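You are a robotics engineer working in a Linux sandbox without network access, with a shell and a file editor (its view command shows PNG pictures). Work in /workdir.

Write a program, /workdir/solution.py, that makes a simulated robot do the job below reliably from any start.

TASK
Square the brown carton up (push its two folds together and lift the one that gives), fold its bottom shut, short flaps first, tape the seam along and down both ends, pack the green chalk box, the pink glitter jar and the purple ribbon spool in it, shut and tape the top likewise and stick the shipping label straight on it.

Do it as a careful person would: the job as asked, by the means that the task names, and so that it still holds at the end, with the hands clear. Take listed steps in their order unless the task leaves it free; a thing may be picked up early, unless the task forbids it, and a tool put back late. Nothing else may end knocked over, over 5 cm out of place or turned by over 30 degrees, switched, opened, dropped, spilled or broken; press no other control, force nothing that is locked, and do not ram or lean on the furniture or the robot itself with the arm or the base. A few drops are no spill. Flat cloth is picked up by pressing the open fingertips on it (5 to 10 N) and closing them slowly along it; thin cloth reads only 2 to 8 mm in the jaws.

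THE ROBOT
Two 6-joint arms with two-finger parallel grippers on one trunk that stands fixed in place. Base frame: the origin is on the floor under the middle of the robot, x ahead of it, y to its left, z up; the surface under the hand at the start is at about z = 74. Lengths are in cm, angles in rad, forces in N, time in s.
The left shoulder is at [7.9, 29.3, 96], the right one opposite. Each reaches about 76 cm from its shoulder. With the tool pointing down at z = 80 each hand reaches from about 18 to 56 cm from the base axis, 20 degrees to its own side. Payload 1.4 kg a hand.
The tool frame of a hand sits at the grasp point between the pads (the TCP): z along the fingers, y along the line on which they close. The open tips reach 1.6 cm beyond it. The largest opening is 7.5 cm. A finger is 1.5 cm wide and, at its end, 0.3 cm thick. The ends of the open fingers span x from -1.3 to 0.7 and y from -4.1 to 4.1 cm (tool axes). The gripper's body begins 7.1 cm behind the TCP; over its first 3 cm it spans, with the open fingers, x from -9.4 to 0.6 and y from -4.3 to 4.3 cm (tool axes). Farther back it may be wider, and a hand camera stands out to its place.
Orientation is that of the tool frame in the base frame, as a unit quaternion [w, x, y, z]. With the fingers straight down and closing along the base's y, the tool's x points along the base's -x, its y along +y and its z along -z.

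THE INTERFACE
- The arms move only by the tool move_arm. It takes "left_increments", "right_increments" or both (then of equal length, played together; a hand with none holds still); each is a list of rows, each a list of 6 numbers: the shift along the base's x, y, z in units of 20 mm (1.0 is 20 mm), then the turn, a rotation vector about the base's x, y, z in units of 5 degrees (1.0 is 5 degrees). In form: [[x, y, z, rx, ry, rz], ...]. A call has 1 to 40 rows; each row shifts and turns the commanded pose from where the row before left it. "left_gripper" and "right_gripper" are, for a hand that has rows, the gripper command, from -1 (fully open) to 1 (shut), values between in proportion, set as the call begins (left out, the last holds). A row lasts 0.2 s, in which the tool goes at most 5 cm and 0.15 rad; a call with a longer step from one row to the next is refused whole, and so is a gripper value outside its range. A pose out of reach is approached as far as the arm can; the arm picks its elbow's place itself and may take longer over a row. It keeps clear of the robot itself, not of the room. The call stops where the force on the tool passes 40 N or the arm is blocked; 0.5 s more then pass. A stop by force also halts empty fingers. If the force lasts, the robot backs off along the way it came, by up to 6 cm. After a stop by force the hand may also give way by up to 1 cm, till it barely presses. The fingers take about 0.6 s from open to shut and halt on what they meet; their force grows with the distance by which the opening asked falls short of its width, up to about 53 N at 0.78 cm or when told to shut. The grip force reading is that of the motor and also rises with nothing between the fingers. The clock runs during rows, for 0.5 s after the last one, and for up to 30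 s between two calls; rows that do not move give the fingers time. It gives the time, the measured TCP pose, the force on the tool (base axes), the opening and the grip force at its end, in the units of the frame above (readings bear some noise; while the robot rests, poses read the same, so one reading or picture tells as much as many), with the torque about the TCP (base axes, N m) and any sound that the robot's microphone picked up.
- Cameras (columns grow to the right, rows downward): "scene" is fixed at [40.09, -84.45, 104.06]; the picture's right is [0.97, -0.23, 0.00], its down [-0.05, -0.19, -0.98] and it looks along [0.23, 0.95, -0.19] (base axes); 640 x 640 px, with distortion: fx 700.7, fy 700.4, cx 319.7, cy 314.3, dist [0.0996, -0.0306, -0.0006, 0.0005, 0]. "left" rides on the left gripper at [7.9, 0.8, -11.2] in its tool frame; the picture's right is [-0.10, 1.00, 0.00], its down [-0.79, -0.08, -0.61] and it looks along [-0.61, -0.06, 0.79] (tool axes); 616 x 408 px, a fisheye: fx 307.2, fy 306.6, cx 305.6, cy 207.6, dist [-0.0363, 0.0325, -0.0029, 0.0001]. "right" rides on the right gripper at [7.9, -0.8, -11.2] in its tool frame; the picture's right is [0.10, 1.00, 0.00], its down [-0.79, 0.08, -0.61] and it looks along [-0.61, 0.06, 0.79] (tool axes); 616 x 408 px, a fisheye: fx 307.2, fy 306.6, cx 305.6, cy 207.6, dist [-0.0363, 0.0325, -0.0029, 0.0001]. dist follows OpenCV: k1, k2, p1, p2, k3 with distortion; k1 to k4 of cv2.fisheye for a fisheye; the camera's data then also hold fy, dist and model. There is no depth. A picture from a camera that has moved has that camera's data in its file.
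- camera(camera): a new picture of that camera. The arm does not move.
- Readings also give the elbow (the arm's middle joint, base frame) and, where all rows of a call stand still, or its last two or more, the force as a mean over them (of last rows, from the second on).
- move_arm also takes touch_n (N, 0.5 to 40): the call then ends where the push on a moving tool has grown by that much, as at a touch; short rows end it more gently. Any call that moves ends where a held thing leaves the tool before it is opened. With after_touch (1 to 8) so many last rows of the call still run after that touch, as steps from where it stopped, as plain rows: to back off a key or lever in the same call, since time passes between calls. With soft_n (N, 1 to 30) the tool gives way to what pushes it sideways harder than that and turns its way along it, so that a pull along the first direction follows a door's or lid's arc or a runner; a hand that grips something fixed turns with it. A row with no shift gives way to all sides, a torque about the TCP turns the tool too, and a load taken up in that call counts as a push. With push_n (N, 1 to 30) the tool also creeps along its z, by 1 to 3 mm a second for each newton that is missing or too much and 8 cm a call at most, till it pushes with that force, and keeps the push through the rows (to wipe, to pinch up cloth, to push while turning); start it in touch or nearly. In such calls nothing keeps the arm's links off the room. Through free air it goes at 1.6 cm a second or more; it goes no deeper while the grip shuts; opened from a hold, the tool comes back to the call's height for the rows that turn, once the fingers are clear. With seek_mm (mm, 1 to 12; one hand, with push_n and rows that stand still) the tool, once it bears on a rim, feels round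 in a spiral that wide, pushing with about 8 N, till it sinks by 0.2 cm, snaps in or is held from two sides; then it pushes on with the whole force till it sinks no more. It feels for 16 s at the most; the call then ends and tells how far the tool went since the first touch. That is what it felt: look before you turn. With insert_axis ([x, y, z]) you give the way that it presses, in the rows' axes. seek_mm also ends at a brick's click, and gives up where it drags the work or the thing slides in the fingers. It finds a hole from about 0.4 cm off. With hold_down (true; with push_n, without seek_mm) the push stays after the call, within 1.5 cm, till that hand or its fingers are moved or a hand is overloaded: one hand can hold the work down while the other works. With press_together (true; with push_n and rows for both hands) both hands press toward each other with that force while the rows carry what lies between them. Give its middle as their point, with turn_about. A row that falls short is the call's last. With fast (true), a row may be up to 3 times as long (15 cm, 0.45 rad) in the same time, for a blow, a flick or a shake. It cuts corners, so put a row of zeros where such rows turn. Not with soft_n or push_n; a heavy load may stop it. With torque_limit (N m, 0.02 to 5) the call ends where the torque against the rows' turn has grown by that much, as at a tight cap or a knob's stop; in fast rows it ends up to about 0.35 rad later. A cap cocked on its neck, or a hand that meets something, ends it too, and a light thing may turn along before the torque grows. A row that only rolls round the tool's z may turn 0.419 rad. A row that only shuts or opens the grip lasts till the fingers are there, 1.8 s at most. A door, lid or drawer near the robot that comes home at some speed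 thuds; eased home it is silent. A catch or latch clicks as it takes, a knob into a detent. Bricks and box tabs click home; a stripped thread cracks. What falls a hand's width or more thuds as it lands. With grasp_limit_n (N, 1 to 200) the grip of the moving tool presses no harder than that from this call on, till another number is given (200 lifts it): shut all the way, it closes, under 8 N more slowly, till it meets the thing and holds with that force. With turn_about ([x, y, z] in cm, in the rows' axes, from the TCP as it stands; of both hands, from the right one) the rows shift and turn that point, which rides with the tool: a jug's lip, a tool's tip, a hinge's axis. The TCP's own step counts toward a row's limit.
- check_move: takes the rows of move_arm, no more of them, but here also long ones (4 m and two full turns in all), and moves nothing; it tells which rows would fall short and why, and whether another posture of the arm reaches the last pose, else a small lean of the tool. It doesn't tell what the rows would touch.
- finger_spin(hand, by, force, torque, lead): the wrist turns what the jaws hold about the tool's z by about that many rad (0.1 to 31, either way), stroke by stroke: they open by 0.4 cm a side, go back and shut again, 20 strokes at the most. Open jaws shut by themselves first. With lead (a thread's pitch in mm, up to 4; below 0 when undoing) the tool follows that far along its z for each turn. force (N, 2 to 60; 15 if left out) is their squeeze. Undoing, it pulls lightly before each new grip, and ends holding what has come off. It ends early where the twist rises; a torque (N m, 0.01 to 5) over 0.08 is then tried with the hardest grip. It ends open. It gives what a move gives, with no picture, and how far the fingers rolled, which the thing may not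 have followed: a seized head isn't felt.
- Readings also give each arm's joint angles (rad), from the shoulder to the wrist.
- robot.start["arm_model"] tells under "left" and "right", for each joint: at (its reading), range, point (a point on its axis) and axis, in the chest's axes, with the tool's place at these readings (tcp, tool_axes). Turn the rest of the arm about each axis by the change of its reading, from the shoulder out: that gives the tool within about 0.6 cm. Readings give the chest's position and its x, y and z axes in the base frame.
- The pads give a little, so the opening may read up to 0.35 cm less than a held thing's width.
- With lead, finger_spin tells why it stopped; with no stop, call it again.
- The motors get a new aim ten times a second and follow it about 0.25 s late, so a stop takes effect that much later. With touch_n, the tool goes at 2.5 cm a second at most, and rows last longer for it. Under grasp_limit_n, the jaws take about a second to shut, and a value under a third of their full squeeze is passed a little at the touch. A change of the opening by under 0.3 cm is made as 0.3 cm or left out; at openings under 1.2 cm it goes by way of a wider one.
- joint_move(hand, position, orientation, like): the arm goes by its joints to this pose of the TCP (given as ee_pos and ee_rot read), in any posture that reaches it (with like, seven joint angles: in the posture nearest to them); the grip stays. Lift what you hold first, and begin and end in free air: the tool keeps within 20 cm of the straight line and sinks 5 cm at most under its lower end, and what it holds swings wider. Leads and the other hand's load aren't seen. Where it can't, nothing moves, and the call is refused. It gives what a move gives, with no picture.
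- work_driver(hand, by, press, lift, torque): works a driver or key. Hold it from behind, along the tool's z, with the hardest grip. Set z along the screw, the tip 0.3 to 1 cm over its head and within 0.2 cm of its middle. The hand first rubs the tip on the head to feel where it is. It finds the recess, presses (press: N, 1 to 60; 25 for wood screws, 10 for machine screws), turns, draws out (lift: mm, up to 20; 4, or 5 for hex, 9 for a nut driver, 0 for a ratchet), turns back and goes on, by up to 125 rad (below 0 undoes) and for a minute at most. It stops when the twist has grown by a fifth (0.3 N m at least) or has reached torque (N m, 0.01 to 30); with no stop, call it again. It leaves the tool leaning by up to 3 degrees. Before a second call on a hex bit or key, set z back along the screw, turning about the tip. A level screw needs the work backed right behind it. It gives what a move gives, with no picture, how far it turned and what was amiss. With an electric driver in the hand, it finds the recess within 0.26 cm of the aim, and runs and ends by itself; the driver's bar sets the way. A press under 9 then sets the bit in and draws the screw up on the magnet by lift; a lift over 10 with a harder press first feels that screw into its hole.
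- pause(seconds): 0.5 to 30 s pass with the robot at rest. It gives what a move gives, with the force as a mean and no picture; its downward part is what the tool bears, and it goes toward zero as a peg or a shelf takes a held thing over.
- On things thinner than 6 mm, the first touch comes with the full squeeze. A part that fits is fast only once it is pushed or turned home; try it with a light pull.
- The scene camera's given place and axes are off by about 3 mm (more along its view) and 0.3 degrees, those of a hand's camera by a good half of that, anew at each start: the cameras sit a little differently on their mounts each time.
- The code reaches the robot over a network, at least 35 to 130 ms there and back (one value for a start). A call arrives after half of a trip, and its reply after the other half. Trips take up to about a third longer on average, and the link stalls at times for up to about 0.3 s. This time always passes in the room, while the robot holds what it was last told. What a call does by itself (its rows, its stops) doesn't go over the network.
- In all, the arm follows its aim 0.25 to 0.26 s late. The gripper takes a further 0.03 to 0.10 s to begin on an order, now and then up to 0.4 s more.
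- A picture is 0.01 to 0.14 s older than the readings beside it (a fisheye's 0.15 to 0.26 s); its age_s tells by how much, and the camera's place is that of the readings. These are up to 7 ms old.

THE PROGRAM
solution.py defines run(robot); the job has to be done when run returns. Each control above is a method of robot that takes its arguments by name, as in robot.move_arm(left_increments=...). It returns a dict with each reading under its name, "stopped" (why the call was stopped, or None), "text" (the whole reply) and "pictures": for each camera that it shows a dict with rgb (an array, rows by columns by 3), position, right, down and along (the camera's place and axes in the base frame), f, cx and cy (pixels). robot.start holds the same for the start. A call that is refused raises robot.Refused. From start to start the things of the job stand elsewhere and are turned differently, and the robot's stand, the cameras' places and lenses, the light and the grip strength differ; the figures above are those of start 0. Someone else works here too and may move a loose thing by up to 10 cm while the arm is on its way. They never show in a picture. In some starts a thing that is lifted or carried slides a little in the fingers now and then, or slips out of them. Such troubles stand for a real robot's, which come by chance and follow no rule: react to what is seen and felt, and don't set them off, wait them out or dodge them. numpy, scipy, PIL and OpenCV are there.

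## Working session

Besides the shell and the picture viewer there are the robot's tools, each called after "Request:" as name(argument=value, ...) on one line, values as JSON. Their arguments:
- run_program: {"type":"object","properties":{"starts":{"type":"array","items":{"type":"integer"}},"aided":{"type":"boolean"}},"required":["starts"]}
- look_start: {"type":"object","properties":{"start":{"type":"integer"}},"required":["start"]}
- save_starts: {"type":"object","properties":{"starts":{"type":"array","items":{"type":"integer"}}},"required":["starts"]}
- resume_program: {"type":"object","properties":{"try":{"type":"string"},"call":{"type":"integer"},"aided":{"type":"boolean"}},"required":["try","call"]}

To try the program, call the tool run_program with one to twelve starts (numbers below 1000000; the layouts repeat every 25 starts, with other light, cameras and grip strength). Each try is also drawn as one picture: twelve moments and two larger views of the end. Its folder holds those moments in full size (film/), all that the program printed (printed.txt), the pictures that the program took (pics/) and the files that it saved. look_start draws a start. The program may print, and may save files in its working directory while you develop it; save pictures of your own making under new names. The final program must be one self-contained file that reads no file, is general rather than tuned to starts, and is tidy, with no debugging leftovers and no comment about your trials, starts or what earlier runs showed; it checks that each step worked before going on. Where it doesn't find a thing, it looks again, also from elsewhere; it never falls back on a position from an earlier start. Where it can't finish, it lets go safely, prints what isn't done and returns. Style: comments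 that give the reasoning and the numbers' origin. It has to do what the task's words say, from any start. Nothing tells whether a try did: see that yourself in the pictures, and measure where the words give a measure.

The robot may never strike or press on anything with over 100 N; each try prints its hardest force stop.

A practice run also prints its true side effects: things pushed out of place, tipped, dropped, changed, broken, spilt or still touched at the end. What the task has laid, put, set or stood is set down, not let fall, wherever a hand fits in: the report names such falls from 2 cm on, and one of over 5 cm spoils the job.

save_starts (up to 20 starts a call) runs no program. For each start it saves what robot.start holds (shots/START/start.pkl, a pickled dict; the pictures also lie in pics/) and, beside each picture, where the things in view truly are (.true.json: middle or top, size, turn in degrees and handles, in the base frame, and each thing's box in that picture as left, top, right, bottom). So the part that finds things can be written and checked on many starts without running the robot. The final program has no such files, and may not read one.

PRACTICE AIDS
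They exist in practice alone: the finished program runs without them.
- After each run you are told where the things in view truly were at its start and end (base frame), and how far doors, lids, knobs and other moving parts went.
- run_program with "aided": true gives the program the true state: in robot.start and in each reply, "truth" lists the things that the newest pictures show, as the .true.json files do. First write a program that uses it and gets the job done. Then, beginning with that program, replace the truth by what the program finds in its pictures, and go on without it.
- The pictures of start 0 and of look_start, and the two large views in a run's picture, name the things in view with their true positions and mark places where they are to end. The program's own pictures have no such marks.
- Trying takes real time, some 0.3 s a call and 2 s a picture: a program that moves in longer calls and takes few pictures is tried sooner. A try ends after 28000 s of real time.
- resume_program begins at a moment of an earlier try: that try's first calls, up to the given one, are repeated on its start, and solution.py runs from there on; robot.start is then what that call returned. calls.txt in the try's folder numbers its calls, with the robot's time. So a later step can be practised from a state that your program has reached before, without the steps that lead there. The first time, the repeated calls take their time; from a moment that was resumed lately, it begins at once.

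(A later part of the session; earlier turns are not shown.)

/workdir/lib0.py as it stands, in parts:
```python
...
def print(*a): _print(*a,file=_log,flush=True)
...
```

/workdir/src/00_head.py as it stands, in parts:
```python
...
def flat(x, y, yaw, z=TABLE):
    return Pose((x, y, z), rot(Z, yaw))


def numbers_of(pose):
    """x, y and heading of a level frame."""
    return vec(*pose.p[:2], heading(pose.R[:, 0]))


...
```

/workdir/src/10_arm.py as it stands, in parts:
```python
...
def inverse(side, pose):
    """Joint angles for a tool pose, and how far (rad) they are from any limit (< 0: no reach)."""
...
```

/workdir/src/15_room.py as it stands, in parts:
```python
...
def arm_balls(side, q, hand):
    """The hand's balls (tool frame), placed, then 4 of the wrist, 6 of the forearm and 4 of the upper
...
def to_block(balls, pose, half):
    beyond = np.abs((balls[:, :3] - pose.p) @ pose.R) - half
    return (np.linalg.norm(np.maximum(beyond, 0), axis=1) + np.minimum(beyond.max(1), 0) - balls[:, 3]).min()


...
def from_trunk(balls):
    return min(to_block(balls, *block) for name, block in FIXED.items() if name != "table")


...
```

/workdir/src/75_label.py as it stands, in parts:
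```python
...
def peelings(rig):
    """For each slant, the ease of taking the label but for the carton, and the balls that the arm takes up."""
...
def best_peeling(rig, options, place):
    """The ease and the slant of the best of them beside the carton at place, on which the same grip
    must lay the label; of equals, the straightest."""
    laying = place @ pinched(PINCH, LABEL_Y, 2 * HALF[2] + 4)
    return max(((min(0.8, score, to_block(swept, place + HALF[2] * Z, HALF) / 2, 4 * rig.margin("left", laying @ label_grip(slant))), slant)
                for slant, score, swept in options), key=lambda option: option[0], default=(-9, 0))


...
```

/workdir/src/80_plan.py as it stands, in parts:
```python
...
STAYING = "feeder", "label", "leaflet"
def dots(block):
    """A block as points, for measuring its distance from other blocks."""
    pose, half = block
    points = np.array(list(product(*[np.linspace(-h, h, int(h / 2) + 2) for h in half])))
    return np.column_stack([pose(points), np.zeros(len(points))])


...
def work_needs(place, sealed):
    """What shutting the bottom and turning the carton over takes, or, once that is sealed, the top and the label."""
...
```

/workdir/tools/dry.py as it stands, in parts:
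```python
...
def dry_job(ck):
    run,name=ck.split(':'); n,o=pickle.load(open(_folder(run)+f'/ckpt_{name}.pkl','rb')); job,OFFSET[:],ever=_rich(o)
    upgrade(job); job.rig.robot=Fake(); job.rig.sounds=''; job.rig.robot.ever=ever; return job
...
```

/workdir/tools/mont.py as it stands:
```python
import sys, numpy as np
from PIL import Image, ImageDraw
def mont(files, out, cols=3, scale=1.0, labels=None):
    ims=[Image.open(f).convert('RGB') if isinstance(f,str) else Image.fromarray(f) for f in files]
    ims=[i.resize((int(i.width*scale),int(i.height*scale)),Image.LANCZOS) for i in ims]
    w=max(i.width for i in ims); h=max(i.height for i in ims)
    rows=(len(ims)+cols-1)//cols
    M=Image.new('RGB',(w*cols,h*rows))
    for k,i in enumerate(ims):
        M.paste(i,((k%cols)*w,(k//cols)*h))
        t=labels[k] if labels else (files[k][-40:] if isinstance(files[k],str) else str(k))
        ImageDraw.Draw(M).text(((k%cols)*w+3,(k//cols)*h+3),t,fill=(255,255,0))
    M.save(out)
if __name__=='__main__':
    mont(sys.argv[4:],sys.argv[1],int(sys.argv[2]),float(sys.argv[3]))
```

View /workdir/runs/109_start156/film.png

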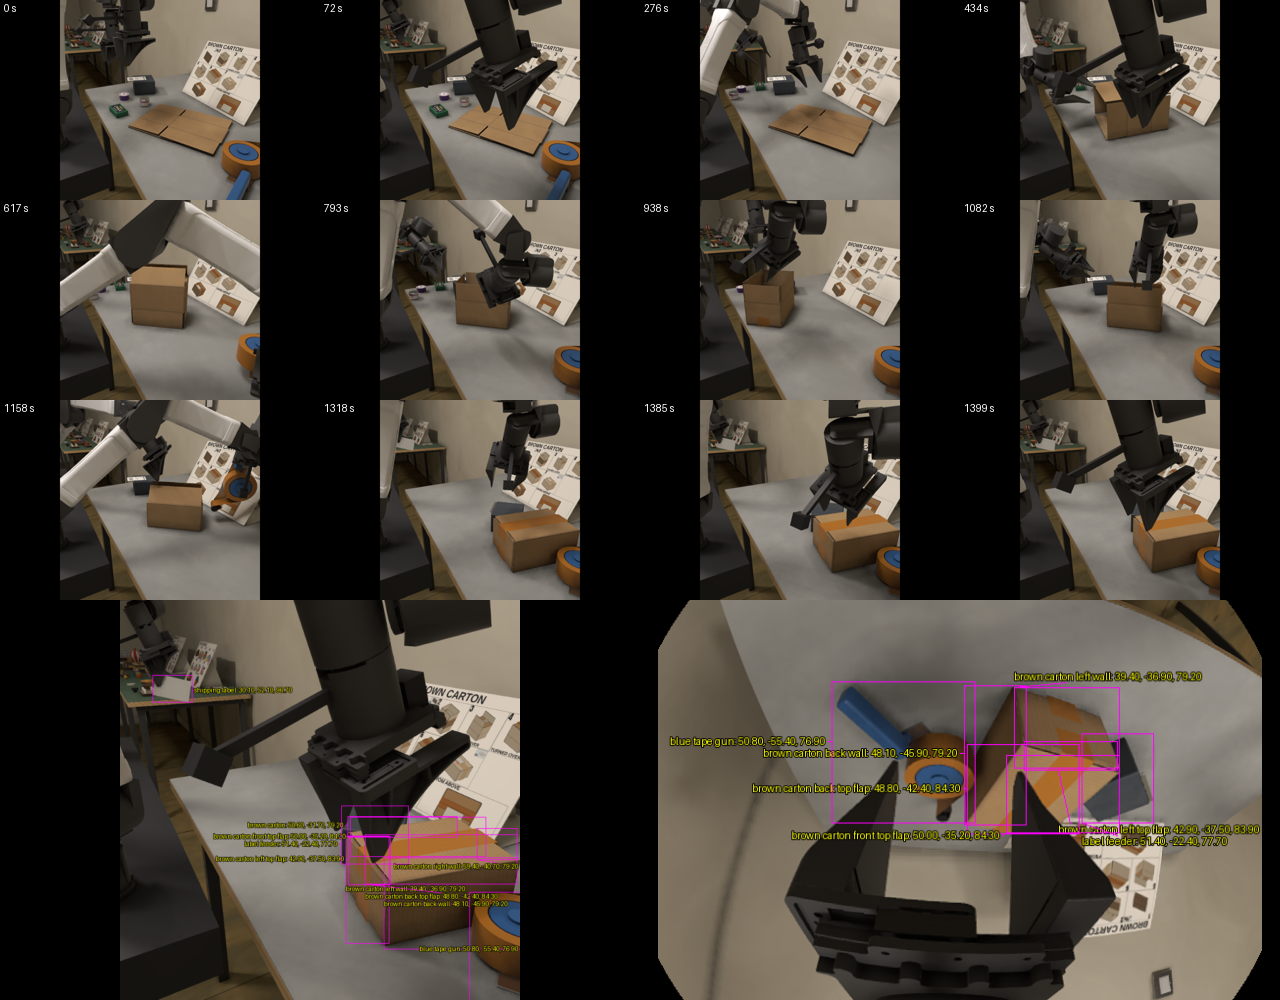

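```bash
cd /workdir && for d in runs/109_* runs/104_* runs/098_*; do echo "$(basename $d) $(grep -A1 -E '^#[0-9]+ label -?[0-9]+ l' $d/log.txt | head -2 | tr '\n' ' ' | cut -c1-150) $(grep 'sees feeder' $d/log.txt | tail -1)"; done; grep -n "feeder" src/*.py | grep -v "75_label" | cut -c1-220; grep -n -A8 "def showlabel" src/dev.py
```

```text
109_start150 #606 label 0 l tip 54.8 19.0 81.9 lag -0.0 0.5 0.4 (0 -1 1) F (1 0 1) g 0.02   #606 label 0.8 -0.2 7.9 yaw -1.41 0 [81.5, 82.3]    sees feeder [58.  18.6  1.4] 0.78 2
109_start151 #635 label -15 l tip 62.1 18.4 81.6 lag 0.0 0.3 0.1 (1 0 0) F (-4 1 1) g 0.36   #635 label -0.1 0.6 7.8 yaw -0.23 0 [81.5, 82.0]    sees feeder [64.6 20.  35.2] 0.78 2
109_start156 #638 label 45 l tip 46.1 21.9 81.6 lag 0.2 0.2 0.1 (-1 -2 1) F (-2 0 1) g 0.38   #638 label -1.0 -0.2 8.2 yaw -0.58 13 [81.5, 82.9]    sees feeder [ 49.   20.9 -16.4] 0.73 2
109_start160 #536 label -30 l tip 57.5 11.9 81.6 lag 0.0 -0.0 0.1 (0 0 0) F (-3 1 2) g 0.03   #536 label 0.3 0.3 8.0 yaw 1.12 0 [81.5, 82.4]    sees feeder [60.4 13.2 23.9] 0.79 2
109_start161 #656 label -15 l tip 59.2 0.2 81.8 lag 0.1 -0.2 0.3 (0 0 0) F (-4 1 2) g 0.02   #656 label 1.0 0.1 7.9 yaw -0.56 0 [81.5, 82.4]    sees feeder [ 61.8  -1.2 -31.4] 0.78 2
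109_start165 #618 label -15 l tip 52.4 13.0 81.8 lag 0.2 0.0 0.3 (0 -1 0) F (-2 0 1) g 0.03   #618 label -0.1 -0.2 7.9 yaw 1.58 0 [81.5, 82.4]    sees feeder [ 54.9  11.2 -34.6] 0.63 2
109_start166 #611 label 30 l tip 53.3 26.9 81.9 lag 0.1 -0.1 0.4 (0 -1 0) F (-3 -1 4) g 0.04   #611 label 0.5 0.3 7.9 yaw -0.21 0 [81.5, 82.3]    sees feeder [56.3 26.5 -8.8] 0.75 2
109_start167 #608 label 0 l tip 54.7 18.8 81.9 lag 0.2 0.0 0.4 (0 -1 0) F (-3 0 3) g 0.04   #608 label 0.6 -0.2 7.9 yaw -1.17 0 [81.5, 82.3]    sees feeder [57.7 18.8  1.2] 0.78 2
109_start168    sees feeder [57.   6.2 25.9] 0.74 20
109_start170 #586 label 0 l tip 55.9 17.8 81.8 lag 0.2 -0.1 0.3 (0 0 0) F (-2 0 3) g 0.02   #586 label 0.4 0.0 7.9 yaw -0.75 0 [81.5, 82.4]    sees feeder [58.9 18.   0.8] 0.76 2
109_start171 #607 label -60 l tip 60.8 2.1 82.0 lag 0.1 0.2 0.5 (0 -1 1) F (-1 0 2) g 0.03   #607 label 0.5 -0.1 7.9 yaw 0.4 0 [81.5, 82.3]    sees feeder [63.5  3.3 25.6] 0.79 2
109_start174 #594 label 30 l tip 47.1 10.8 82.0 lag 0.2 -0.2 0.5 (-1 -1 1) F (-1 1 2) g 0.03   #594 label -0.5 0.1 8.0 yaw 0.72 1 [81.5, 82.5]    sees feeder [50.1 10.4 -9.7] 0.73 2
104_start106 #634 label 60 l tip 45.5 22.1 81.8 lag -0.1 0.3 0.3 (1 0 0) F (-1 0 1) g 0.32   #634 label -0.4 0.3 7.7 yaw 0.54 0 [81.5, 81.9]    sees feeder [ 48.7  20.8 -17.5] 0.73 2
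104_start108 #587 label 0 l tip 56.6 11.7 81.6 lag 0.0 0.1 0.1 (0 0 0) F (-2 1 1) g 0.02   #587 label -0.5 0.6 7.9 yaw 0.24 0 [81.5, 82.4]    sees feeder [59.8 11.6 -0.2] 0.77 2
104_start109 #623 label -30 l tip 65.1 10.7 82.5 lag 0.3 -0.1 1.0 (-1 -1 0) F (-3 1 2) g 0.0   #623 label 0.5 0.2 7.5 yaw -0.73 0 [81.4, 81.6]    sees feeder [67.8 12.  22.4] 0.74 2
104_start110    sees feeder [60.2 13.2 26. ] 0.81 20
104_start113    sees feeder [54.5 26.9 21.4] 0.74 20
104_start116    sees feeder [55.9 27.2 -8.4] 0.77 20
104_start129    sees feeder [53.3 19.   1.3] 0.78 20
104_start131 #653 label 45 l tip 45.9 21.8 82.0 lag 0.2 0.1 0.5 (-1 -2 1) F (-2 0 3) g 0.02   #653 label -0.9 0.0 7.9 yaw -0.97 1 [81.5, 82.4]    sees feeder [ 48.8  20.8 -16. ] 0.81 2
104_start132 #714 label -15 l tip 58.4 16.2 81.9 lag 0.1 -0.1 0.4 (0 -1 0) F (-3 1 2) g 0.03   #714 label 0.2 0.7 8.0 yaw 0.07 0 [81.5, 82.4]    sees feeder [60.9 18.2 35.9] 0.78 2
104_start136 #699 label -15 l tip 59.1 0.2 81.7 lag -0.1 0.1 0.2 (0 0 0) F (-3 2 2) g 0.02   #699 label 0.9 0.2 7.9 yaw 0.96 0 [81.5, 82.4]    sees feeder [ 61.9  -1.6 -33. ] 0.77 2
104_start146    sees feeder [63.7  3.3 26.6] 0.69 20
104_start149    sees feeder [49.8 10.7 -7.9] 0.76 20
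098_start100 #631 label 0 l tip 54.9 18.6 81.9 lag 0.2 0.0 0.4 (0 -1 0) F (-3 1 2) g 0.04   #631 label 1.0 -0.3 7.9 yaw -1.63 0 [81.5, 82.3]    sees feeder [57.9 18.6  1.6] 0.75 2
098_start101 #801 label 0 l tip 62.3 17.0 81.8 lag 0.4 -0.1 0.3 (0 -1 0) F (-4 2 2) g 0.04   #801 label -0.2 0.9 8.0 yaw 0.81 1 [81.5, 82.4]    sees feeder [64.6 18.9 34.2] 0.86 2
098_start102 #874 label 0 l tip 62.4 15.5 81.8 lag 0.3 0.1 0.3 (0 -1 0) F (-5 2 3) g 0.02   #874 label 1.2 -0.4 7.9 yaw -0.02 0 [81.5, 82.4]    sees feeder [65.3 15.6  3. ] 0.73 2
098_start103 #610 label 0 l tip 58.4 16.4 81.7 lag 0.3 0.1 0.2 (0 0 0) F (-3 0 2) g 0.03   #610 label -0.8 0.8 8.0 yaw 0.21 0 [81.5, 82.4]    sees feeder [61.3 16.7  7.8] 0.7 2
098_start104    sees feeder [52.8 18.5  2.7] 0.8 20
098_start105 #676 label -60 l tip 66.5 -1.4 81.9 lag 0.0 0.1 0.4 (0 0 0) F (-1 2 2) g 0.03   #676 label 0.3 0.2 8.1 yaw 1.82 4 [81.5, 82.7]    sees feeder [69.5 -0.3 20.2] 0.75 2
098_start106    sees feeder [ 48.1  21.2 -16.2] 0.78 20
098_start107 #645 label -15 l tip 58.6 16.5 81.8 lag 0.2 -0.1 0.3 (0 0 0) F (-4 1 2) g 0.03   #645 label 0.3 0.4 8.0 yaw -0.66 0 [81.5, 82.5]    sees feeder [61.  18.5 36.7] 0.74 2
098_start108    sees feeder [59.7 11.6 -0.9] 0.74 20
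098_start111 #1058 label -15 l tip 59.3 0.0 81.7 lag -0.1 -0.1 0.2 (-1 0 0) F (-1 1 1) g 0.03   #1058 label 0.9 0.0 8.0 yaw 0.57 1 [81.5, 82.5]    sees feeder [ 62.   -1.6 -32.6] 0.76 2
098_start119 #541 label 15 l tip 51.9 15.5 81.7 lag 0.2 0.1 0.2 (0 0 0) F (-3 0 3) g 0.03   #541 label 0.5 -0.3 7.9 yaw -1.22 0 [81.5, 82.3]    sees feeder [ 54.8  14.7 -12.8] 0.62 2
098_start121    sees feeder [63.7  3.9 26.9] 0.83 20
src/25_shapes.py:21:    "feeder": [(cuboid((-1.4, -6, 0), (9.2, 6, 7.3)), "slate"), (LABEL, "white")],  # under the label's middle, x away from the robot
src/25_shapes.py:26:         "chalk box": ("green", (0, 0, 1.8), 7, (0, 45, 90, 135)), "feeder": ("slate", (4, 0, 5), 12, (-40, 0, 40)),
src/25_shapes.py:30:          "feeder": (Pose((3.9, 0, 3.8)), vec(5.4, 6, 3.8)), "label": (Pose(7.4 * Z), vec(5, 3.1, 0.3)),
src/28_look.py:54:    return (name, "label") if name == "feeder" else (name,)
src/30_calib.py:125:    for name in ("leaflet", "feeder", "gun", "chalk box", "ribbon spool", "glitter jar"):
src/80_plan.py:5:# are in easy reach and clear of the feeder and the leaflet; loose things in the way are moved.
src/80_plan.py:7:STAYING = "feeder", "label", "leaflet"
src/dev.py:68:    put(job.rig,'feeder',job.rig.things['feeder']); put(job.rig,'leaflet',job.rig.things['leaflet']); job.rig.doubted=None
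132:def showlabel(rig,L):
133-    t=rig.robot.truth.get('shipping label')
134-    if t: note(f'  #{rig.robot.n}','label',f1(L.inv()(vec(*t['centre'])+OFFSET)),'yaw',wrap(t['yaw']+90-heading(L.R[:,0]),180),t['tilt'],t['foot_top_z'])
135-def trouble_note(e):
136-    note('TROUBLE', str(e)[:150], [f'{f.name}:{f.line[:40]}' for f in traceback.extract_tb(e.__traceback__)[2:] if f.name not in ('play','_play2','_send2','send','go')])
137-def step_note(job, what):
138-    k = [w for w, _ in STEPS].index(what)
139-    if k == 0 and true_flat(job.rig.robot.ever):
140-        OFFSET[:] = job.rig.things['flat carton'].p - true_flat(job.rig.robot.ever).p; note('offset', OFFSET)
```

```bash
cd /workdir && ls runs/109_start156/pics | tail -40 | tr '\n' ' '; cat tools/mont.py
```

```text
605_right.json 605_right.png 610_right.json 610_right.png 612_scene.json 612_scene.png 659_left.json 659_left.png 661_right.json 661_right.png 662_scene.json 662_scene.png 665_left.json 665_left.png 667_left.json 667_left.png 696_right.json 696_right.png 697_scene.json 697_scene.png 704_right.json 704_right.png 705_scene.json 705_scene.png 713_right.json 713_right.png 714_scene.json 714_scene.png 723_right.json 723_right.png 724_scene.json 724_scene.png 728_right.json 728_right.png 729_scene.json 729_scene.png 733_right.json 733_right.png 734_scene.json 734_scene.png import sys, numpy as np
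from PIL import Image, ImageDraw
def mont(files, out, cols=3, scale=1.0, labels=None):
    ims=[Image.open(f).convert('RGB') if isinstance(f,str) else Image.fromarray(f) for f in files]
    ims=[i.resize((int(i.width*scale),int(i.height*scale)),Image.LANCZOS) for i in ims]
    w=max(i.width for i in ims); h=max(i.height for i in ims)
    rows=(len(ims)+cols-1)//cols
    M=Image.new('RGB',(w*cols,h*rows))
    for k,i in enumerate(ims):
        M.paste(i,((k%cols)*w,(k//cols)*h))
        t=labels[k] if labels else (files[k][-40:] if isinstance(files[k],str) else str(k))
        ImageDraw.Draw(M).text(((k%cols)*w+3,(k//cols)*h+3),t,fill=(255,255,0))
    M.save(out)
if __name__=='__main__':
    mont(sys.argv[4:],sys.argv[1],int(sys.argv[2]),float(sys.argv[3]))
```

```bash
cd /workdir && grep -A6 "===== 1 " runs/109_start168/log.txt | cut -c1-200; sed -n '/===== 8/,$p' runs/109_start168/log.txt | grep -v "^  *!!" | grep -v " behind " | grep -v "ERR" | cut -c1-170 | head -100
```

```text
===== 1 make room
  place to fold and tape [ 46.5 -13.  137. ] 1.04
  place to fold and tape [ 47.  -20.5 137. ] 0.08
  place to pack [38. -4. 50.] 1.0
  stand 41 90 left [135, 1]
  place to square the carton [ 42. -13. 103.] 0.03
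  CPU 39 32.31 MB 415
===== 8 fold its top
  confirm [-0.2  0.2 -0.8] 0.92 0.92
  #482 SEE 43.3 -13.8 101.6 S sh -5 (0 -5 0 0) q 0.94 | err 0.1 0.0 -0.0 -1 wall 87.7 B -,90,-,90 T 0,0,0,0
  confirm [-0.   0.2 -0.2] 0.96 0.96
  #495 SEE 46.6 -21.4 136.3 S sh -4 (0 0 0 0) q 0.94 | err 0.2 0.1 -0.0 -1 wall 87.7 B 90,-,90,90 T 0,0,0,0
  confirm [-0.1  0.1 -0.4] 0.96 0.96
#500 astride l tip 38.6 -14.5 91.0 lag -0.1 -0.1 -0.0 (0 0 0) F (1 -1 3) g 6.1
#500 astride r tip 54.6 -28.5 89.8 lag 0.3 0.1 0.2 (0 -1 0) F (2 -1 2) g 5.97
  #518 SEE 46.1 -21.4 137.3 S sh -4 (90 90 0 0) q 0.96 | err 0.1 0.1 -0.1 -1 wall 87.7 B -,90,90,- T 88,87,0,-2
  confirm [-0.1  0.1  0.1] 0.97 0.97
#523 shut l tip 45.2 -10.9 89.4 lag 0.1 -0.1 0.0 (0 0 0) F (-4 3 1) g 0.27
  STOP 525 row 20 (row 20: the arm would meet the robot's body; short by 0.4 cm and 0.07 rad)
  #526  box 45.9 -21.4 79.2 yaw 136 z (0 0 10) wall 87.7 B -,90,90,- T 89,88,72,-2
  STOP 527 row 1 (row 1: the arm would meet the robot's body; short by 3.1 cm and 0.087 rad)
TROUBLE row 1 (row 1: the arm would meet the robot's body; short by 3.1 cm and 0.087 rad) ['crease_long:rig.play(through(72, 46, 7), pushes={"le']
  STOP 530 row 1 (row 1: the arm would meet the robot's body; short by 1.4 cm and 0.017 rad)
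  catch up 545 left False [-0.3  1.  -3.8] [-3.3  2.1 -5.9]
  #551 SEE 46.2 -19.2 153.7 S sh -2 (90 90 0 40) q 0.96 | err 0.2 -0.1 -0.1 -2 wall 87.7 B -,-,-,- T 88,86,40,-1
  STOP 553 row 19 (row 19: the arm would meet the robot's body; short by 0.3 cm and 0.0 rad)
  STOP 555 row 19 (row 19: the arm would meet the robot's body; short by 0.9 cm and 0.0 rad)
  STOP 557 row 19 (row 19: the arm would meet the robot's body; short by 1.0 cm and 0.0 rad)
TROUBLE an arm would meet the robot ['crease_long:travel(rig, "left", lid @ long_flap_tool', 'travel:raise NoWay("an arm would meet the robot']
  catch up 560 left False [ 0.   0.1 -1.4] [ 0.5  0.7 -0.4]
  #566 SEE 46.2 -19.0 152.7 S sh -4 (90 90 0 40) q 0.95 | err 0.2 0.1 -0.1 -1 wall 87.7 B -,-,-,- T 88,86,40,-1
  confirm [-0.1  0.   0.2] 0.98 0.97
#571 shut l tip 36.7 -22.1 89.7 lag -0.1 0.1 0.3 (0 0 0) F (-3 4 0) g 0.27
  #574  box 46.2 -18.9 79.2 yaw 151 z (0 0 10) wall 87.8 B -,-,-,- T 88,89,40,75
  #582 SEE 46.5 -19.0 153.3 S sh -2 (90 90 40 40) q 0.95 | err 0.2 -0.0 -0.1 -1 wall 87.8 B -,-,-,90 T 88,88,40,41
CKPT 9 582 1164.3
===== 9 tape its top
  sees gun [ 65.3 -60.7  21.6] 0.77 2
  hover 589 gun [0.3 0.2 1.4] 0.74
      err 1.2 0.5 yaw 0.1
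  hover 595 gun [-0.2 -0.1 -0.8] 0.71
      err 1.1 0.4 yaw -0.7
#596 gun r tip 46.9 -64.9 75.3 lag -0.0 -0.2 0.4 (-1 -1 0) F (-2 3 2) g 2.19
    gun centre off -1.1 0.6 -0.3 yaw 22.0 tilt 1
  grip [0.1 0.  0.9 2.7] 88 0.49
  confirm [-0.1 -0.   0.5] 0.97 0.96
#605 down 28 l tip 41.2 -16.3 85.7 lag 0.1 0.1 0.8 (-1 0 1) F (0 0 10) g 3.95
  #605  box 46.2 -19.0 79.2 yaw 152 z (0 0 10) wall 87.8 B -,-,-,90 T 90,90,84,86
#606 -12.4 -4.1 -10.0 0.0 0.0 at -12.5 0.3 -5.0 box 0.3 0.1  B -,-,-,90 T 9
    gun centre off -0.7 -0.4 0.9 yaw 130.0 tilt 93
#610 -11.5 -4.1 -10.0 0.0 0.0 at -11.6 -0.3 -4.3 box 0.3 0.0  B -,-,-,90 T 9
#611 -11.5 -4.1 -10.0 5.0 0.0 at -11.6 -0.2 -4.1 box 0.3 0.0 rip B -,-,-,90 T 9
#612 -11.5 -1.4 -10.0 5.0 0.0 at -11.5 -0.0 -2.0 box 0.3 0.1 rip B -,-,-,90 T 9
#613 -11.5 -0.8 -10.0 2.8 0.0 at -11.1 -0.2 -0.4 box 0.3 0.1  B -,-,-,90 T 9
#614 -11.5 -0.4 -10.0 2.8 0.0 at -10.7 -0.1 0.2 box 0.3 0.1  B -,-,-,90 T 9
#615 -11.5 0.0 -10.0 2.8 0.0 at -10.5 -0.0 0.4 box 0.3 0.1  B -,-,-,90 T 9
#616 -11.5 0.4 -10.0 2.8 0.0 at -8.5 0.1 0.8 box 0.3 0.1  B -,-,-,90 T 9
#617 -8.1 1.2 -10.0 0.3 5.5 at -8.2 0.0 0.9 box 0.3 0.1 rip B -,-,-,90 T 9
#618 -4.0 1.2 -10.0 0.3 5.5 at -5.1 -0.1 0.9 box 0.3 0.1 rip B -,-,-,90 T 9
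#624 2.0 1.2 20.0 0.3 5.5 at 2.0 0.0 1.0 box 0.3 0.0 rip, rip, rip, rip B -,-,-,90 T 9
#625 8.5 1.2 55.0 0.3 5.5 at 8.8 -0.2 1.2 box 0.3 0.0 rip, rip, rip, rip, rip B -,-,-,90 T 9
#626 9.2 1.2 55.0 0.3 4.5 at 9.5 -0.3 1.0 box 0.3 0.0  B -,-,-,90 T 9
#627 9.7 1.2 55.0 0.3 4.5 at 10.8 -0.3 0.2 box 0.3 0.0  B -,-,-,90 T 9
#628 10.2 1.2 55.0 0.3 4.5 at 12.3 1.6 -3.1 box 0.3 0.0  B -,-,-,90 T 9
#629 11.5 -1.5 55.0 -3.0 0.5 at 9.4 -1.8 3.3 box 0.3 0.0  B -,-,-,90 T 9
#630 11.5 -1.6 55.0 -5.0 0.0 at 8.1 -1.3 4.8 box 0.3 0.0  B -,-,-,90 T 9
#631 11.5 -4.1 55.0 -5.0 0.0 at 6.9 -4.3 5.1 box 0.3 0.0  B -,-,-,90 T 9
#632 11.5 -4.1 55.0 -6.0 0.0 at 6.6 -4.0 5.2 box 0.3 0.0  B -,-,-,90 T 9
#633 11.5 -4.1 55.0 -7.0 0.0 at 5.9 -3.3 5.6 box 0.3 0.0  B -,-,-,90 T 9
#634 11.5 -4.1 27.0 -3.5 0.0 at 5.7 -0.9 0.4 box 0.3 0.0 snap B -,-,-,90 T 9
#635 11.5 -4.1 27.0 0.0 0.0 at 7.4 -2.3 0.6 box 0.3 0.0 rip B -,-,-,90 T 9
#636 14.5 -4.1 27.0 0.0 0.0 at 14.7 0.1 -4.6 box 0.3 0.0 snap B -,-,-,90 T 9
    gun centre off -1.1 0.5 0.4 yaw 24.0 tilt 1
      err 1.5 0.5 yaw 0.0
      err 1.5 0.5 yaw 0.0
  #653 SEE 46.4 -19.1 153.7 S sh -4 (90 90 90 90) q 0.97 | err 0.2 -0.0 -0.1 -1 wall 87.8 B -,-,-,90 T 90,90,90,90
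  tape 1.0
  tape 0.0
TROUBLE the tape does not cover the seam and both ends ['check_tape:raise Trouble("the tape does not cover t']
  #661 SEE 46.3 -19.0 152.6 S sh -4 (90 90 90 90) q 0.96 | err 0.2 0.0 -0.1 -0 wall 87.8 B -,-,-,90 T 90,90,90,90
  sees gun [ 64.6 -59.9  23.7] 0.78 2
  hover 668 gun [0.3 0.  0.9] 0.74
      err 1.3 0.5 yaw 0.6
  hover 674 gun [-0.1 -0.  -0.5] 0.7
      err 1.2 0.4 yaw 0.1
#675 gun r tip 46.3 -64.7 75.3 lag -0.1 -0.1 0.4 (0 -1 0) F (3 -4 4) g 2.19
    gun centre off -1.3 0.6 -0.4 yaw 24.0 tilt 1
  grip [ 0.1 -0.   0.9  2.4] 88 0.46
  confirm [-0.1  0.   0.7] 0.97 0.97
#684 down 28 l tip 40.0 -15.4 85.2 lag -1.1 0.9 0.3 (1 2 0) F (0 -2 17) g 3.99
  #684  box 46.2 -19.0 79.2 yaw 152 z (0 0 10) wall 87.8 B -,-,-,90 T 90,90,90,90
#685 -12.4 -4.1 -10.0 0.0 0.0 at -12.3 0.2 -5.0 box 0.2 0.0  B -,-,-,90 T 9
    gun centre off -0.6 -0.4 0.8 yaw 129.0 tilt 94
#687 -11.5 -4.1 -10.0 0.0 0.0 at -11.8 0.0 -4.1 box 0.2 0.0  B -,-,-,90 T 9
#688 -11.5 -4.1 -10.0 5.0 0.0 at -11.7 0.1 -4.2 box 0.2 0.0 rip B -,-,-,90 T 9
#689 -11.5 -1.4 -10.0 5.0 0.0 at -11.6 -0.3 -1.6 box 0.2 0.0 rip B -,-,-,90 T 9
#690 -11.5 -0.8 -10.0 2.8 0.0 at -11.3 -0.2 -0.4 box 0.2 0.0  B -,-,-,90 T 9
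#691 -11.5 -0.4 -10.0 2.8 0.0 at -10.9 -0.1 0.1 box 0.2 0.0  B -,-,-,90 T 9
#692 -11.5 0.0 -10.0 2.8 0.0 at -10.6 -0.1 0.3 box 0.2 0.0  B -,-,-,90 T 9
#693 -11.5 0.4 -10.0 2.8 0.0 at -8.3 0.2 0.8 box 0.2 0.0  B -,-,-,90 T 9
#694 -7.9 1.2 -10.0 0.3 5.5 at -7.8 0.3 0.9 box 0.2 0.0 rip B -,-,-,90 T 9
#695 -4.0 1.2 -10.0 0.3 5.5 at -4.7 0.0 0.9 box 0.2 0.0 rip B -,-,-,90 T 9
#701 2.0 1.2 20.0 0.3 5.5 at 2.3 0.2 1.0 box 0.2 0.0 rip, rip, rip, rip, rip B -,-,-,90 T 9
#702 8.5 1.2 55.0 0.3 5.5 at 9.1 -0.5 1.2 box 0.2 0.0 rip, rip, rip B -,-,-,90 T 9
#703 9.2 1.2 55.0 0.3 4.5 at 10.6 -0.3 0.3 box 0.2 0.0  B -,-,-,90 T 9
#704 9.7 1.2 55.0 0.3 4.5 at 11.6 1.0 -2.0 box 0.2 0.0 rip B -,-,-,90 T 9
#705 11.5 -1.5 55.0 -3.0 0.5 at 9.6 -2.1 4.2 box 0.2 0.0  B -,-,-,90 T 9
```

```bash
cd /workdir && cat src/50_flaps.py
```

```text
# ---------------------------------------------------------------- flaps
# Tool poses are in the carton's lid frame.

OVERBEND = 138  # a crease that is held there for some seconds springs back to about level


def straddle(side, angle):
    """The jaws' opening on a short flap. The left hand leans away from it, so that a flap that lags
    would jam between its fingers unless they are well apart; later they must clear the other hand."""
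    return 3.5 if side == "right" else np.interp(angle, (55, 105), (5.0, 3.0))


def short_flap_axes(side, angle):
    """The ways along a short flap at that angle, away from its crease, and across it, as it folds."""
    inward = -SIDES[side] * X
    return inward * sind(angle) + Z * cosd(angle), inward * cosd(angle) - Z * sind(angle)


def short_flap_tool(side, angle):
    """The tool on a short flap at that angle, 5.4 cm from its crease. The fingers straddle the flap and
    one pad pushes: on anything slipperier the tube slides askew. The hands lean apart as they draw near."""
    along, across = short_flap_axes(side, angle)
    point = vec(10.17 * SIDES[side], 0, -0.4) + 5.4 * along - 0.2 * across
    if side == "right":
        R = rot(Y, np.interp(angle, (45, 80), (0, -8))) @ aslant(95, np.interp(angle, (0, 60, 90, 150), (33, 25, 25, 22)))
    else:  # it has to lean toward its shoulder, so it rolls to keep its flank off the wall
        R = aslant(0, np.interp(angle, (0, 45, 85, 115, 138), (40, 36, 38, 38, 28))) @ rot(Z, np.interp(angle, (45, 120), (90, 20)))
    return tip_at(point, R, vec(0.2, -straddle(side, angle) / 2, 1.6))


def fold_short(rig, carton):
    """Both hands fold both short flaps at once, so that their pushes on the light carton cancel."""
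    lid, first = carton.lid(), dict(zip(SIDES, np.clip(carton.flaps[:2] - 8, 0, 80)))

    def angle(side, stage):  # a flap that is partly folded already has less far to go
        return np.interp(stage, (0, OVERBEND), (first[side], OVERBEND))

    def at(side, stage, out=0.0):
        return lid @ (short_flap_tool(side, angle(side, stage)) + SIDES[side] * out * X)

    def gaps(stage):
        return {side: straddle(side, angle(side, stage)) for side in SIDES}

    def push(side, stage):
        """A new crease is a spring up to 25 degrees and then yields to some 5 N; a worked one to half of that."""
        usual = np.interp(stage, (9, 17, 26, 45, 75, 105), (2.6, 4.2, 5.2, 5.2, 4.2, 3.6)) * (1 if first[side] < 15 else 0.5)
        along, across = short_flap_axes(side, angle(side, stage))
        return lid.R @ (extra[side][0] * along + np.clip(usual + extra[side][1], 1, 8.5 if stage < 100 else 6) * across)

    # The fingers come down wide open, some 3 cm to either side of the flaps' edges, from above the long flaps.
    for side in SIDES:
        travel(rig, side, eased(rig, side, at(side, 0, 2) + (9.4 - 5.4 * cosd(first[side])) * Z), gap=6.0)
    rig.settle(*SIDES, within=0.3)
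    confirm(rig, carton)
    rig.play({side: rig.line(side, at(side, 0, 2), speed=0.8) for side in SIDES})
    st(rig, 'astride')  # DEV
    if max(rig.lag(side)[2] for side in SIDES) > 1.0:
        raise Trouble("a finger has landed on a flap")
    rig.play({side: rig.line(side, at(side, 0), speed=0.4) for side in SIDES}, gaps(0))
    now, extra = 0, {side: np.zeros(2) for side in SIDES}
    for goal in (9, 17, 26, 35, 45, 58, 75, 105, OVERBEND):
        for _ in range(3):
            stages = np.linspace(now, goal, max(3, int((goal - now) / 5)) + 1)[1:]
            rig.play({side: [at(side, stage) for stage in stages] for side in SIDES}, gaps(goal), {side: push(side, goal) for side in SIDES})
            # A hand that lags pushes harder: the arm yields 1 cm to 1.2 N across the fingers. One that
            # slides toward the crease, and so loses its lever, also pushes away from that.
            now, behind = goal, {side: -np.array(short_flap_axes(side, angle(side, goal))) @ lid.R.T @ rig.lag(side) for side in SIDES}
            for side in SIDES:
                extra[side] = np.clip(extra[side] + np.clip(1.2 * behind[side] - (0.6, 0), -1.5, 2), (0, -4), (2, 4))
            showbox(rig, f'{goal} behind {[f1(b) for b in behind.values()]} X {[f1(b) for b in extra.values()]} ' + polar_note(rig, lid, {s: angle(s, goal) for s in SIDES}))  # DEV
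            worst = max(lag[1] for lag in behind.values())
            if worst < (0.6 if goal < 50 else 0.9):
                break
        if worst > 1.6 + (goal == OVERBEND):  # the last few degrees do not matter
            break  # a flap has caught; the next look shows what is left to do
    else:
        carton.flaps[:2] = 90
        rig.robot.pause(seconds=8)
    back = np.linspace(now - 8, 85 if now == OVERBEND else 0, 7)
    rig.play({side: [at(side, stage) for stage in back] for side in SIDES}, pushes=dict.fromkeys(SIDES, NO_PUSH))
    rig.play({side: rig.line(side, eased(rig, side, rig.aim(side) + (3 * Z - 5 * rig.aim(side).R[:, 2]))) for side in SIDES})


def long_flap_tool(g, angle, back=0.0):
    """The left hand pinching the left upper corner of a long flap (g = 1: the near one)."""
    along = -g * Y * sind(angle) + Z * cosd(angle)
    fingers = -X * cosd(17) - along * sind(17)
    return Pose(vec(9.0, 7.15 * g, 0) + 5.4 * along - back * fingers, axes(fingers, x=-along))


def crease_long(rig, carton, g):
    """Rolls a long flap in; it springs back to 40 degrees. A pinch turns it by torque alone,
    where a push from the side would slide the light carton away."""
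    k = 2 if g > 0 else 3
    lid, first = carton.lid() @ Pose((7.3 * g * sind(carton.shear), 0, 0)), np.clip(carton.flaps[k], -10, 30)

    def through(*angles):
        return {"left": [lid @ long_flap_tool(g, angle) for angle in np.linspace(*angles)]}

    park(rig, "right")
    travel(rig, "left", lid @ long_flap_tool(g, first, 5), gap=5.0)
    confirm(rig, carton)
    rig.go("left", lid @ long_flap_tool(g, first), speed=1.0)
    rig.grip("left", 0)
    st(rig, 'shut', 'left')  # DEV
    rig.play(through(first, first, 2), pushes={"left": -3.8 * Z})
    with suppress(Halted):  # near its body the robot may deny the last few degrees
        rig.play(through(first, 76, 20))
    rig.robot.pause(seconds=2.5)
    showbox(rig)  # DEV
    carton.flaps[k] = 40
    rig.play(through(72, 46, 7), pushes={"left": NO_PUSH})
    rig.grip("left", 3.0)
    rig.go("left", lid @ long_flap_tool(g, 46, 5), speed=1.2)


EDGE = vec(0.5, 0, 1.6)  # the fingertips' straight edge, which touches when the hand leans its way

HOLD = 11.5  # N; the creases yield to about 10, and at 14 the robot takes the arm for blocked


def holding_tool(z, lean):
    return tip_at(vec(6.5, 0, z), aslant(0, lean + max(0, z - 2)), EDGE)


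def hold_shut(rig, carton):
    """Presses both creased long flaps down with the left hand's fingers, one on each."""
    lid = carton.lid()
    # The steeper the hand, the less its soft wrist bends.
    lean = next((lean for lean in range(28, 36, 2) if all(rig.margin("left", lid @ holding_tool(z, lean)) > 0.1 for z in (2, 7.5))), 36)
    travel(rig, "left", lid @ holding_tool(7.5, lean), gap=7.5)
    confirm(rig, carton)
    rig.go("left", lid @ holding_tool(3.5, lean), speed=0.7)
    rig.go("left", lid @ holding_tool(2, lean), speed=0.4, gap=4.0, push=-4 * Z)
    # The fingers now stay as they are: closing, they would drag one flap over the other.
    rig.go("left", lid @ holding_tool(0.2, lean), speed=0.25, push=-HOLD * Z, rest=3)
    st(rig, f'down {lean}', 'left'); showbox(rig)  # DEV
    if (rig.where("left")(EDGE) - lid.p)[2] > 1.6:
        raise Trouble("the long flaps do not go down")
```

```bash
cd /workdir && cat tools/dry.py | head -60; ls -d runs/*_start18 runs/*_start43 runs/*_start68 runs/*_start93 runs/*_start118 runs/*_start143 2>/dev/null; for d in runs/109_* runs/104_*; do echo "$(basename $d) $(grep 'place to fold' $d/log.txt | cut -c25- | tr '\n' ' ')"; done
```

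```text
exec(open('/workdir/tools/dev.py').read())
class Fake:
    n=0; truth={}; ever={}
    def pause(s,**k): return {}
def _dry_send(self,told,gaps=None,**o):
    for s in told:
        a=self.arms[s]; a.read=a.joints(a.aim)[0]
        if gaps and gaps.get(s) is not None: self.reply[s+'_finger_gap']=max(gaps[s],GRIPGAP.get(s,0))
    self.robot.n+=1; ROWS[0]+=len(told[s])
GRIPGAP={}; ROWS=[0]
Rig.send=_dry_send
def _dry_play(self,paths,gaps=None,*a,**o):
    out=''
    for s,P in paths.items():
        m=min(self.arms[s].joints(p)[1] for p in P); d=clearances(self,s,(gaps or {}).get(s))
        D=np.min([d(inverse(s,p)[0]) for p in P[::2]+P[-1:]],0); names=['ahead','arm']+list({**FIXED,**self.room})
        bad=[f'{n}={v:.1f}' for n,v in zip(names,D) if v<DRY_MIN[0] and n not in DRY_IGNORE]
        if m<DRY_MIN[1] or bad: out+=f' {s[0]} m={m:.2f} '+' '.join(bad)
        F=np.asarray((o.get('pushes') or (a and a[0]) or {}).get(s,self.arms[s].push),float); q=inverse(s,P[-1])[0]; e=(self.arms[s].load(q,F)/STIFFNESS)[:4]
        if np.abs(e).max()>0.105: out+=f' {s[0]} e={np.round(e,2).tolist()}'
    if out:
        import inspect; f=[x for x in inspect.stack()[1:7] if x.function not in('go','shift','grip','travel','_dry_play','rise')][0]
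        print(f'  dry#{self.robot.n} {f.function}:{f.lineno}',out)
    return _play(self,paths,gaps,*a,**o)
DRY_MIN=[0.5,0.03]; DRY_IGNORE={'table'}
Rig.play=_dry_play
def _folder(run): return sorted(glob.glob(f'/workdir/runs/{run}*'),key=len)[0]
def dry_job(ck):
    run,name=ck.split(':'); n,o=pickle.load(open(_folder(run)+f'/ckpt_{name}.pkl','rb')); job,OFFSET[:],ever=_rich(o)
    upgrade(job); job.rig.robot=Fake(); job.rig.sounds=''; job.rig.robot.ever=ever; return job
def old_rig(ck):
    run,name=ck.split(':'); n,o=pickle.load(open(_folder(run)+f'/ckpt_{name}.pkl','rb')); rig,S=_rich(o)
    rig.robot=Fake(); rig.things={}; rig.scene_error=Pose()
    for a in rig.arms.values(): a.holds=None
    return rig
def st(*a,**k): pass
note0=note
def note(*a):
    if not (a and (isinstance(a[0],dict) or str(a[0]).startswith("#"))): note0(*a)
true_box=lambda rig: Pose()
showerr=showpivots=showbox=checkpoint=dump_views=showgun=showitem=showlabel=showflat=angles_=compare=st
def surveyed(k,run='066'):
    rig=old_rig(f'{run}_start{k}:raw'); V,M=load_views(f'/workdir/runs/{run}_start{k}/survey.pkl',rig.arms); f=f'/tmp/cal2_{run}_{k}.pkl'
    if os.path.exists(f):
        errs,poses,c,rig.scene_error=_rich(pickle.load(open(f,'rb')))
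        for a,e in zip(rig.arms.values(),errs): a.error=e
        for v,p in zip(V,poses): v.pose=p
        put(rig,'flat carton',c)
    else:
        assert calibrated(rig,M['carton'],V); pickle.dump(_plain(([a.error for a in rig.arms.values()],[v.pose for v in V],rig.things['flat carton'],rig.scene_error)),open(f,'wb'))
    return rig,V,M['truth']
TRUE={**NAMES,'gun':'blue tape gun','feeder':'shipping label'}
def true_pose(T,n):
    if n=='flat carton': return true_flat(T)
    t=T.get(TRUE.get(n))
    if t is None: return None
    p=flat(*t['centre'][:2],t['yaw']+90*(n=='feeder'))
    return p@Pose((14.15,-5.05,0)) if n=='gun' else p
def topdown(rig,swept=None,marks=(),S=5,zmax=90):
    im=np.full((80*S,150*S,3),255,np.uint8); px=lambda p:(int((60-p[1])*S),int((90-p[0])*S))
runs/066_start18
runs/093_start118
runs/095_start118
109_start150  [ 46.5 -13.  137. ] 1.2  [ 50.  -17.5 137. ] 1.11 
109_start151  [ 46.5 -14.5 137. ] 0.99  [ 50.  -14.5 137. ] 1.2 
109_start156  [ 46.5 -13.  137. ] 1.04  [ 50. -16. 137.] 1.16 
109_start160  [ 45.5 -13.  134. ] 1.11  [ 47.  -14.5 134. ] 0.16 
109_start161  [ 46.5 -16.  137. ] 0.95  [ 50. -16. 137.] 1.16 
109_start165  [ 46.5 -13.  137. ] 1.12  [ 47.  -20.5 134. ] 0.17 
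109_start166  [ 46.5 -14.5 137. ] 1.16  [ 51.  -14.5 137. ] 1.17 
109_start167  [ 46.5 -13.  137. ] 1.2  [ 50.  -14.5 137. ] 1.2 
109_start168  [ 46.5 -13.  137. ] 1.04  [ 47.  -20.5 137. ] 0.08 
109_start170  [ 46.5 -13.  137. ] 1.2  [ 50.  -14.5 137. ] 1.2 
109_start171  [ 46.5 -13.  137. ] 1.12  [ 51. -16. 137.] 1.15 
109_start174  [ 46.5 -16.  137. ] 1.03  [ 47.  -20.5 137. ] -0.26 
104_start106  [ 46.5 -11.5 137. ] 0.99  [ 50. -16. 137.] 1.16 
104_start108  [ 46.5 -13.  137. ] 1.2  [ 49. -19. 137.] 0.96 
104_start109  [ 46.5 -13.  137. ] 1.12  [ 50.  -14.5 137. ] 1.12 
104_start110  [ 46.5 -13.  137. ] 1.2  [ 50.  -17.5 137. ] 1.11 
104_start113  [ 46.5 -11.5 137. ] 1.16  [ 51. -16. 137.] 1.15 
104_start116  [ 46.5 -14.5 137. ] 1.16  [ 50.  -14.5 137. ] 1.2 
104_start129  [ 46.5 -13.  137. ] 1.12  [ 50. -16. 137.] 1.16 
104_start131  [ 46.5 -13.  137. ] 1.04  [ 50. -16. 137.] 1.16 
104_start132  [ 46.5 -13.  137. ] 1.12  [ 50.  -14.5 137. ] 1.2 
104_start136  [ 46.5 -16.  137. ] 0.95  [ 50. -16. 137.] 1.15 
104_start146  [ 46.5 -13.  137. ] 1.12  [ 52. -16. 137.] 1.12 
104_start149  [ 46.5 -16.  137. ] 1.03  [ 46.  -20.5 137. ] -0.5 
```

```bash
cd /workdir && cat > /tmp/a.py <<'E'
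exec(open('/workdir/tools/dry.py').read())
for run in ('109_start168','109_start160','109_start165','109_start174'):
    job=dry_job(run+':1'); rig=job.rig
    print(run,'feeder',np.round(numbers_of(rig.things['feeder']),1),'leaflet',np.round(numbers_of(rig.things['leaflet']),1))
    peeling=list(peelings(rig))
    for x,y,yaw in ((50,-14.5,137),(50,-17.5,137),(50,-20.5,137),(48,-14.5,137),(48,-17.5,137),(47,-20.5,137),(48,-20.5,134),(46,-13,137)):
        place=flat(x,y,yaw); tools,solids=work_needs(place,True)
        margin=[10*rig.margin(s,p) for s,p,_ in tools]
        out=f'  {x} {y} {yaw} margin {min(margin):.2f}#{np.argmin(margin)}'
        if min(margin)>0:
            A=[arm_balls(s,inverse(s,p)[0],h)[:-4] for s,p,h in tools]+[dots(solids[0])]
            for n in STAYING:
                d=[to_block(a,*rig.room[n]) for a in A]; out+=f' {n} {min(d):.1f}#{np.argmin(d)}'
            d=[from_trunk(a) for a in A[:-1]]; out+=f' trunk {min(d):.1f}#{np.argmin(d)}'
            out+=' peel %.2f %d'%best_peeling(rig,peeling,place)
        print(out)
E
python3 /tmp/a.py
```

```text
109_start168 feeder [57.   6.2 25.9] leaflet [ 75.  -22.1   6.6]
  50 -14.5 137 margin 0.80#1 feeder -1.1#4 label -0.7#4 leaflet 10.2#11 trunk 2.7#16 peel -0.33 -30
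  50 -17.5 137 margin 1.38#1 feeder 0.1#4 label -1.8#4 leaflet 10.5#11 trunk 2.9#16 peel 0.72 -30
  50 -20.5 137 margin 0.60#8 feeder 1.4#4 label -1.8#4 leaflet 10.8#11 trunk 1.0#13 peel 0.80 -15
  48 -14.5 137 margin 0.26#1 feeder 0.6#4 label 0.1#4 leaflet 12.0#11 trunk 1.0#16 peel -0.89 -30
  48 -17.5 137 margin 0.88#1 feeder 1.9#4 label -1.5#4 leaflet 12.3#11 trunk 1.3#16 peel 0.44 -30
  47 -20.5 137 margin 1.31#1 feeder 4.1#4 label 0.6#4 leaflet 13.5#11 trunk 0.6#13 peel 0.80 -30
  48 -20.5 134 margin 1.68#1 feeder 2.2#4 label -1.3#4 leaflet 13.5#11 trunk 1.9#16 peel 0.80 -30
  46 -13 137 margin -0.58#1
109_start160 feeder [60.7 13.4 25.6] leaflet [ 64.7 -17.8 -15. ]
  50 -14.5 137 margin 1.23#1 feeder 5.3#4 label 1.8#4 leaflet -2.9#11 trunk 2.7#16 peel 0.80 -30
  50 -17.5 137 margin 1.82#1 feeder 6.6#4 label 3.1#4 leaflet -3.6#11 trunk 2.9#16 peel 0.80 0
  50 -20.5 137 margin -0.13#8
  48 -14.5 137 margin 0.70#1 feeder 7.1#4 label 3.6#4 leaflet -1.2#11 trunk 1.0#16 peel 0.80 -30
  48 -17.5 137 margin 1.32#1 feeder 8.4#4 label 4.9#4 leaflet -1.9#11 trunk 1.3#16 peel 0.80 -15
  47 -20.5 137 margin 1.52#17 feeder 10.6#4 label 7.2#4 leaflet -1.7#11 trunk 0.6#13 peel 0.80 0
  48 -20.5 134 margin 1.19#8 feeder 8.6#4 label 5.6#4 leaflet -2.0#11 trunk 1.9#16 peel 0.80 0
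  46 -13 137 margin -0.14#1
109_start165 feeder [ 54.6  11.2 -32.5] leaflet [ 72.2 -14.    0.7]
  50 -14.5 137 margin 1.95#1 feeder -1.7#4 label -1.8#4 leaflet 7.0#11 trunk 2.7#16 peel 0.80 -15
  50 -17.5 137 margin 1.79#8 feeder -1.7#4 label -0.0#4 leaflet 7.1#11 trunk 2.9#16 peel 0.80 -15
  50 -20.5 137 margin -0.45#8
  48 -14.5 137 margin 1.42#1 feeder -1.5#4 label -1.4#4 leaflet 8.8#11 trunk 1.0#16 peel 0.80 -15
  48 -17.5 137 margin 2.03#1 feeder -1.6#4 label 1.1#4 leaflet 8.9#11 trunk 1.3#16 peel 0.80 -15
  47 -20.5 137 margin 1.38#8 feeder 1.2#4 label 4.1#4 leaflet 10.0#11 trunk 0.6#13 peel 0.80 -15
  48 -20.5 134 margin 0.88#8 feeder 0.2#4 label 3.1#4 leaflet 10.1#11 trunk 1.9#16 peel 0.80 -15
  46 -13 137 margin 0.59#1 feeder 0.9#4 label -1.6#4 leaflet 10.6#11 trunk -0.6#16 peel 0.80 -15
109_start174 feeder [49.7 10.3 -8.3] leaflet [ 67.3 -27.6 -10.1]
  50 -14.5 137 margin 1.95#1 feeder -1.7#4 label -1.8#4 leaflet 1.9#11 trunk 2.7#16 peel 0.80 30
  50 -17.5 137 margin 2.00#8 feeder -1.7#4 label -1.4#4 leaflet 1.4#11 trunk 2.9#16 peel 0.80 30
  50 -20.5 137 margin -0.25#8
  48 -14.5 137 margin 1.42#1 feeder -1.7#4 label -1.8#4 leaflet 3.6#11 trunk 1.0#16 peel 0.80 30
  48 -17.5 137 margin 2.03#1 feeder -1.7#4 label -1.1#4 leaflet 3.2#11 trunk 1.3#16 peel 0.80 30
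  47 -20.5 137 margin 1.50#13 feeder -0.9#4 label 1.9#4 leaflet 3.6#11 trunk 0.6#13 peel 0.80 30
  48 -20.5 134 margin 1.08#8 feeder -1.0#4 label 1.8#4 leaflet 3.4#11 trunk 1.9#16 peel 0.80 30
  46 -13 137 margin 0.58#1 feeder -1.7#4 label -1.8#4 leaflet 5.6#11 trunk -0.6#16 peel 0.73 15
```

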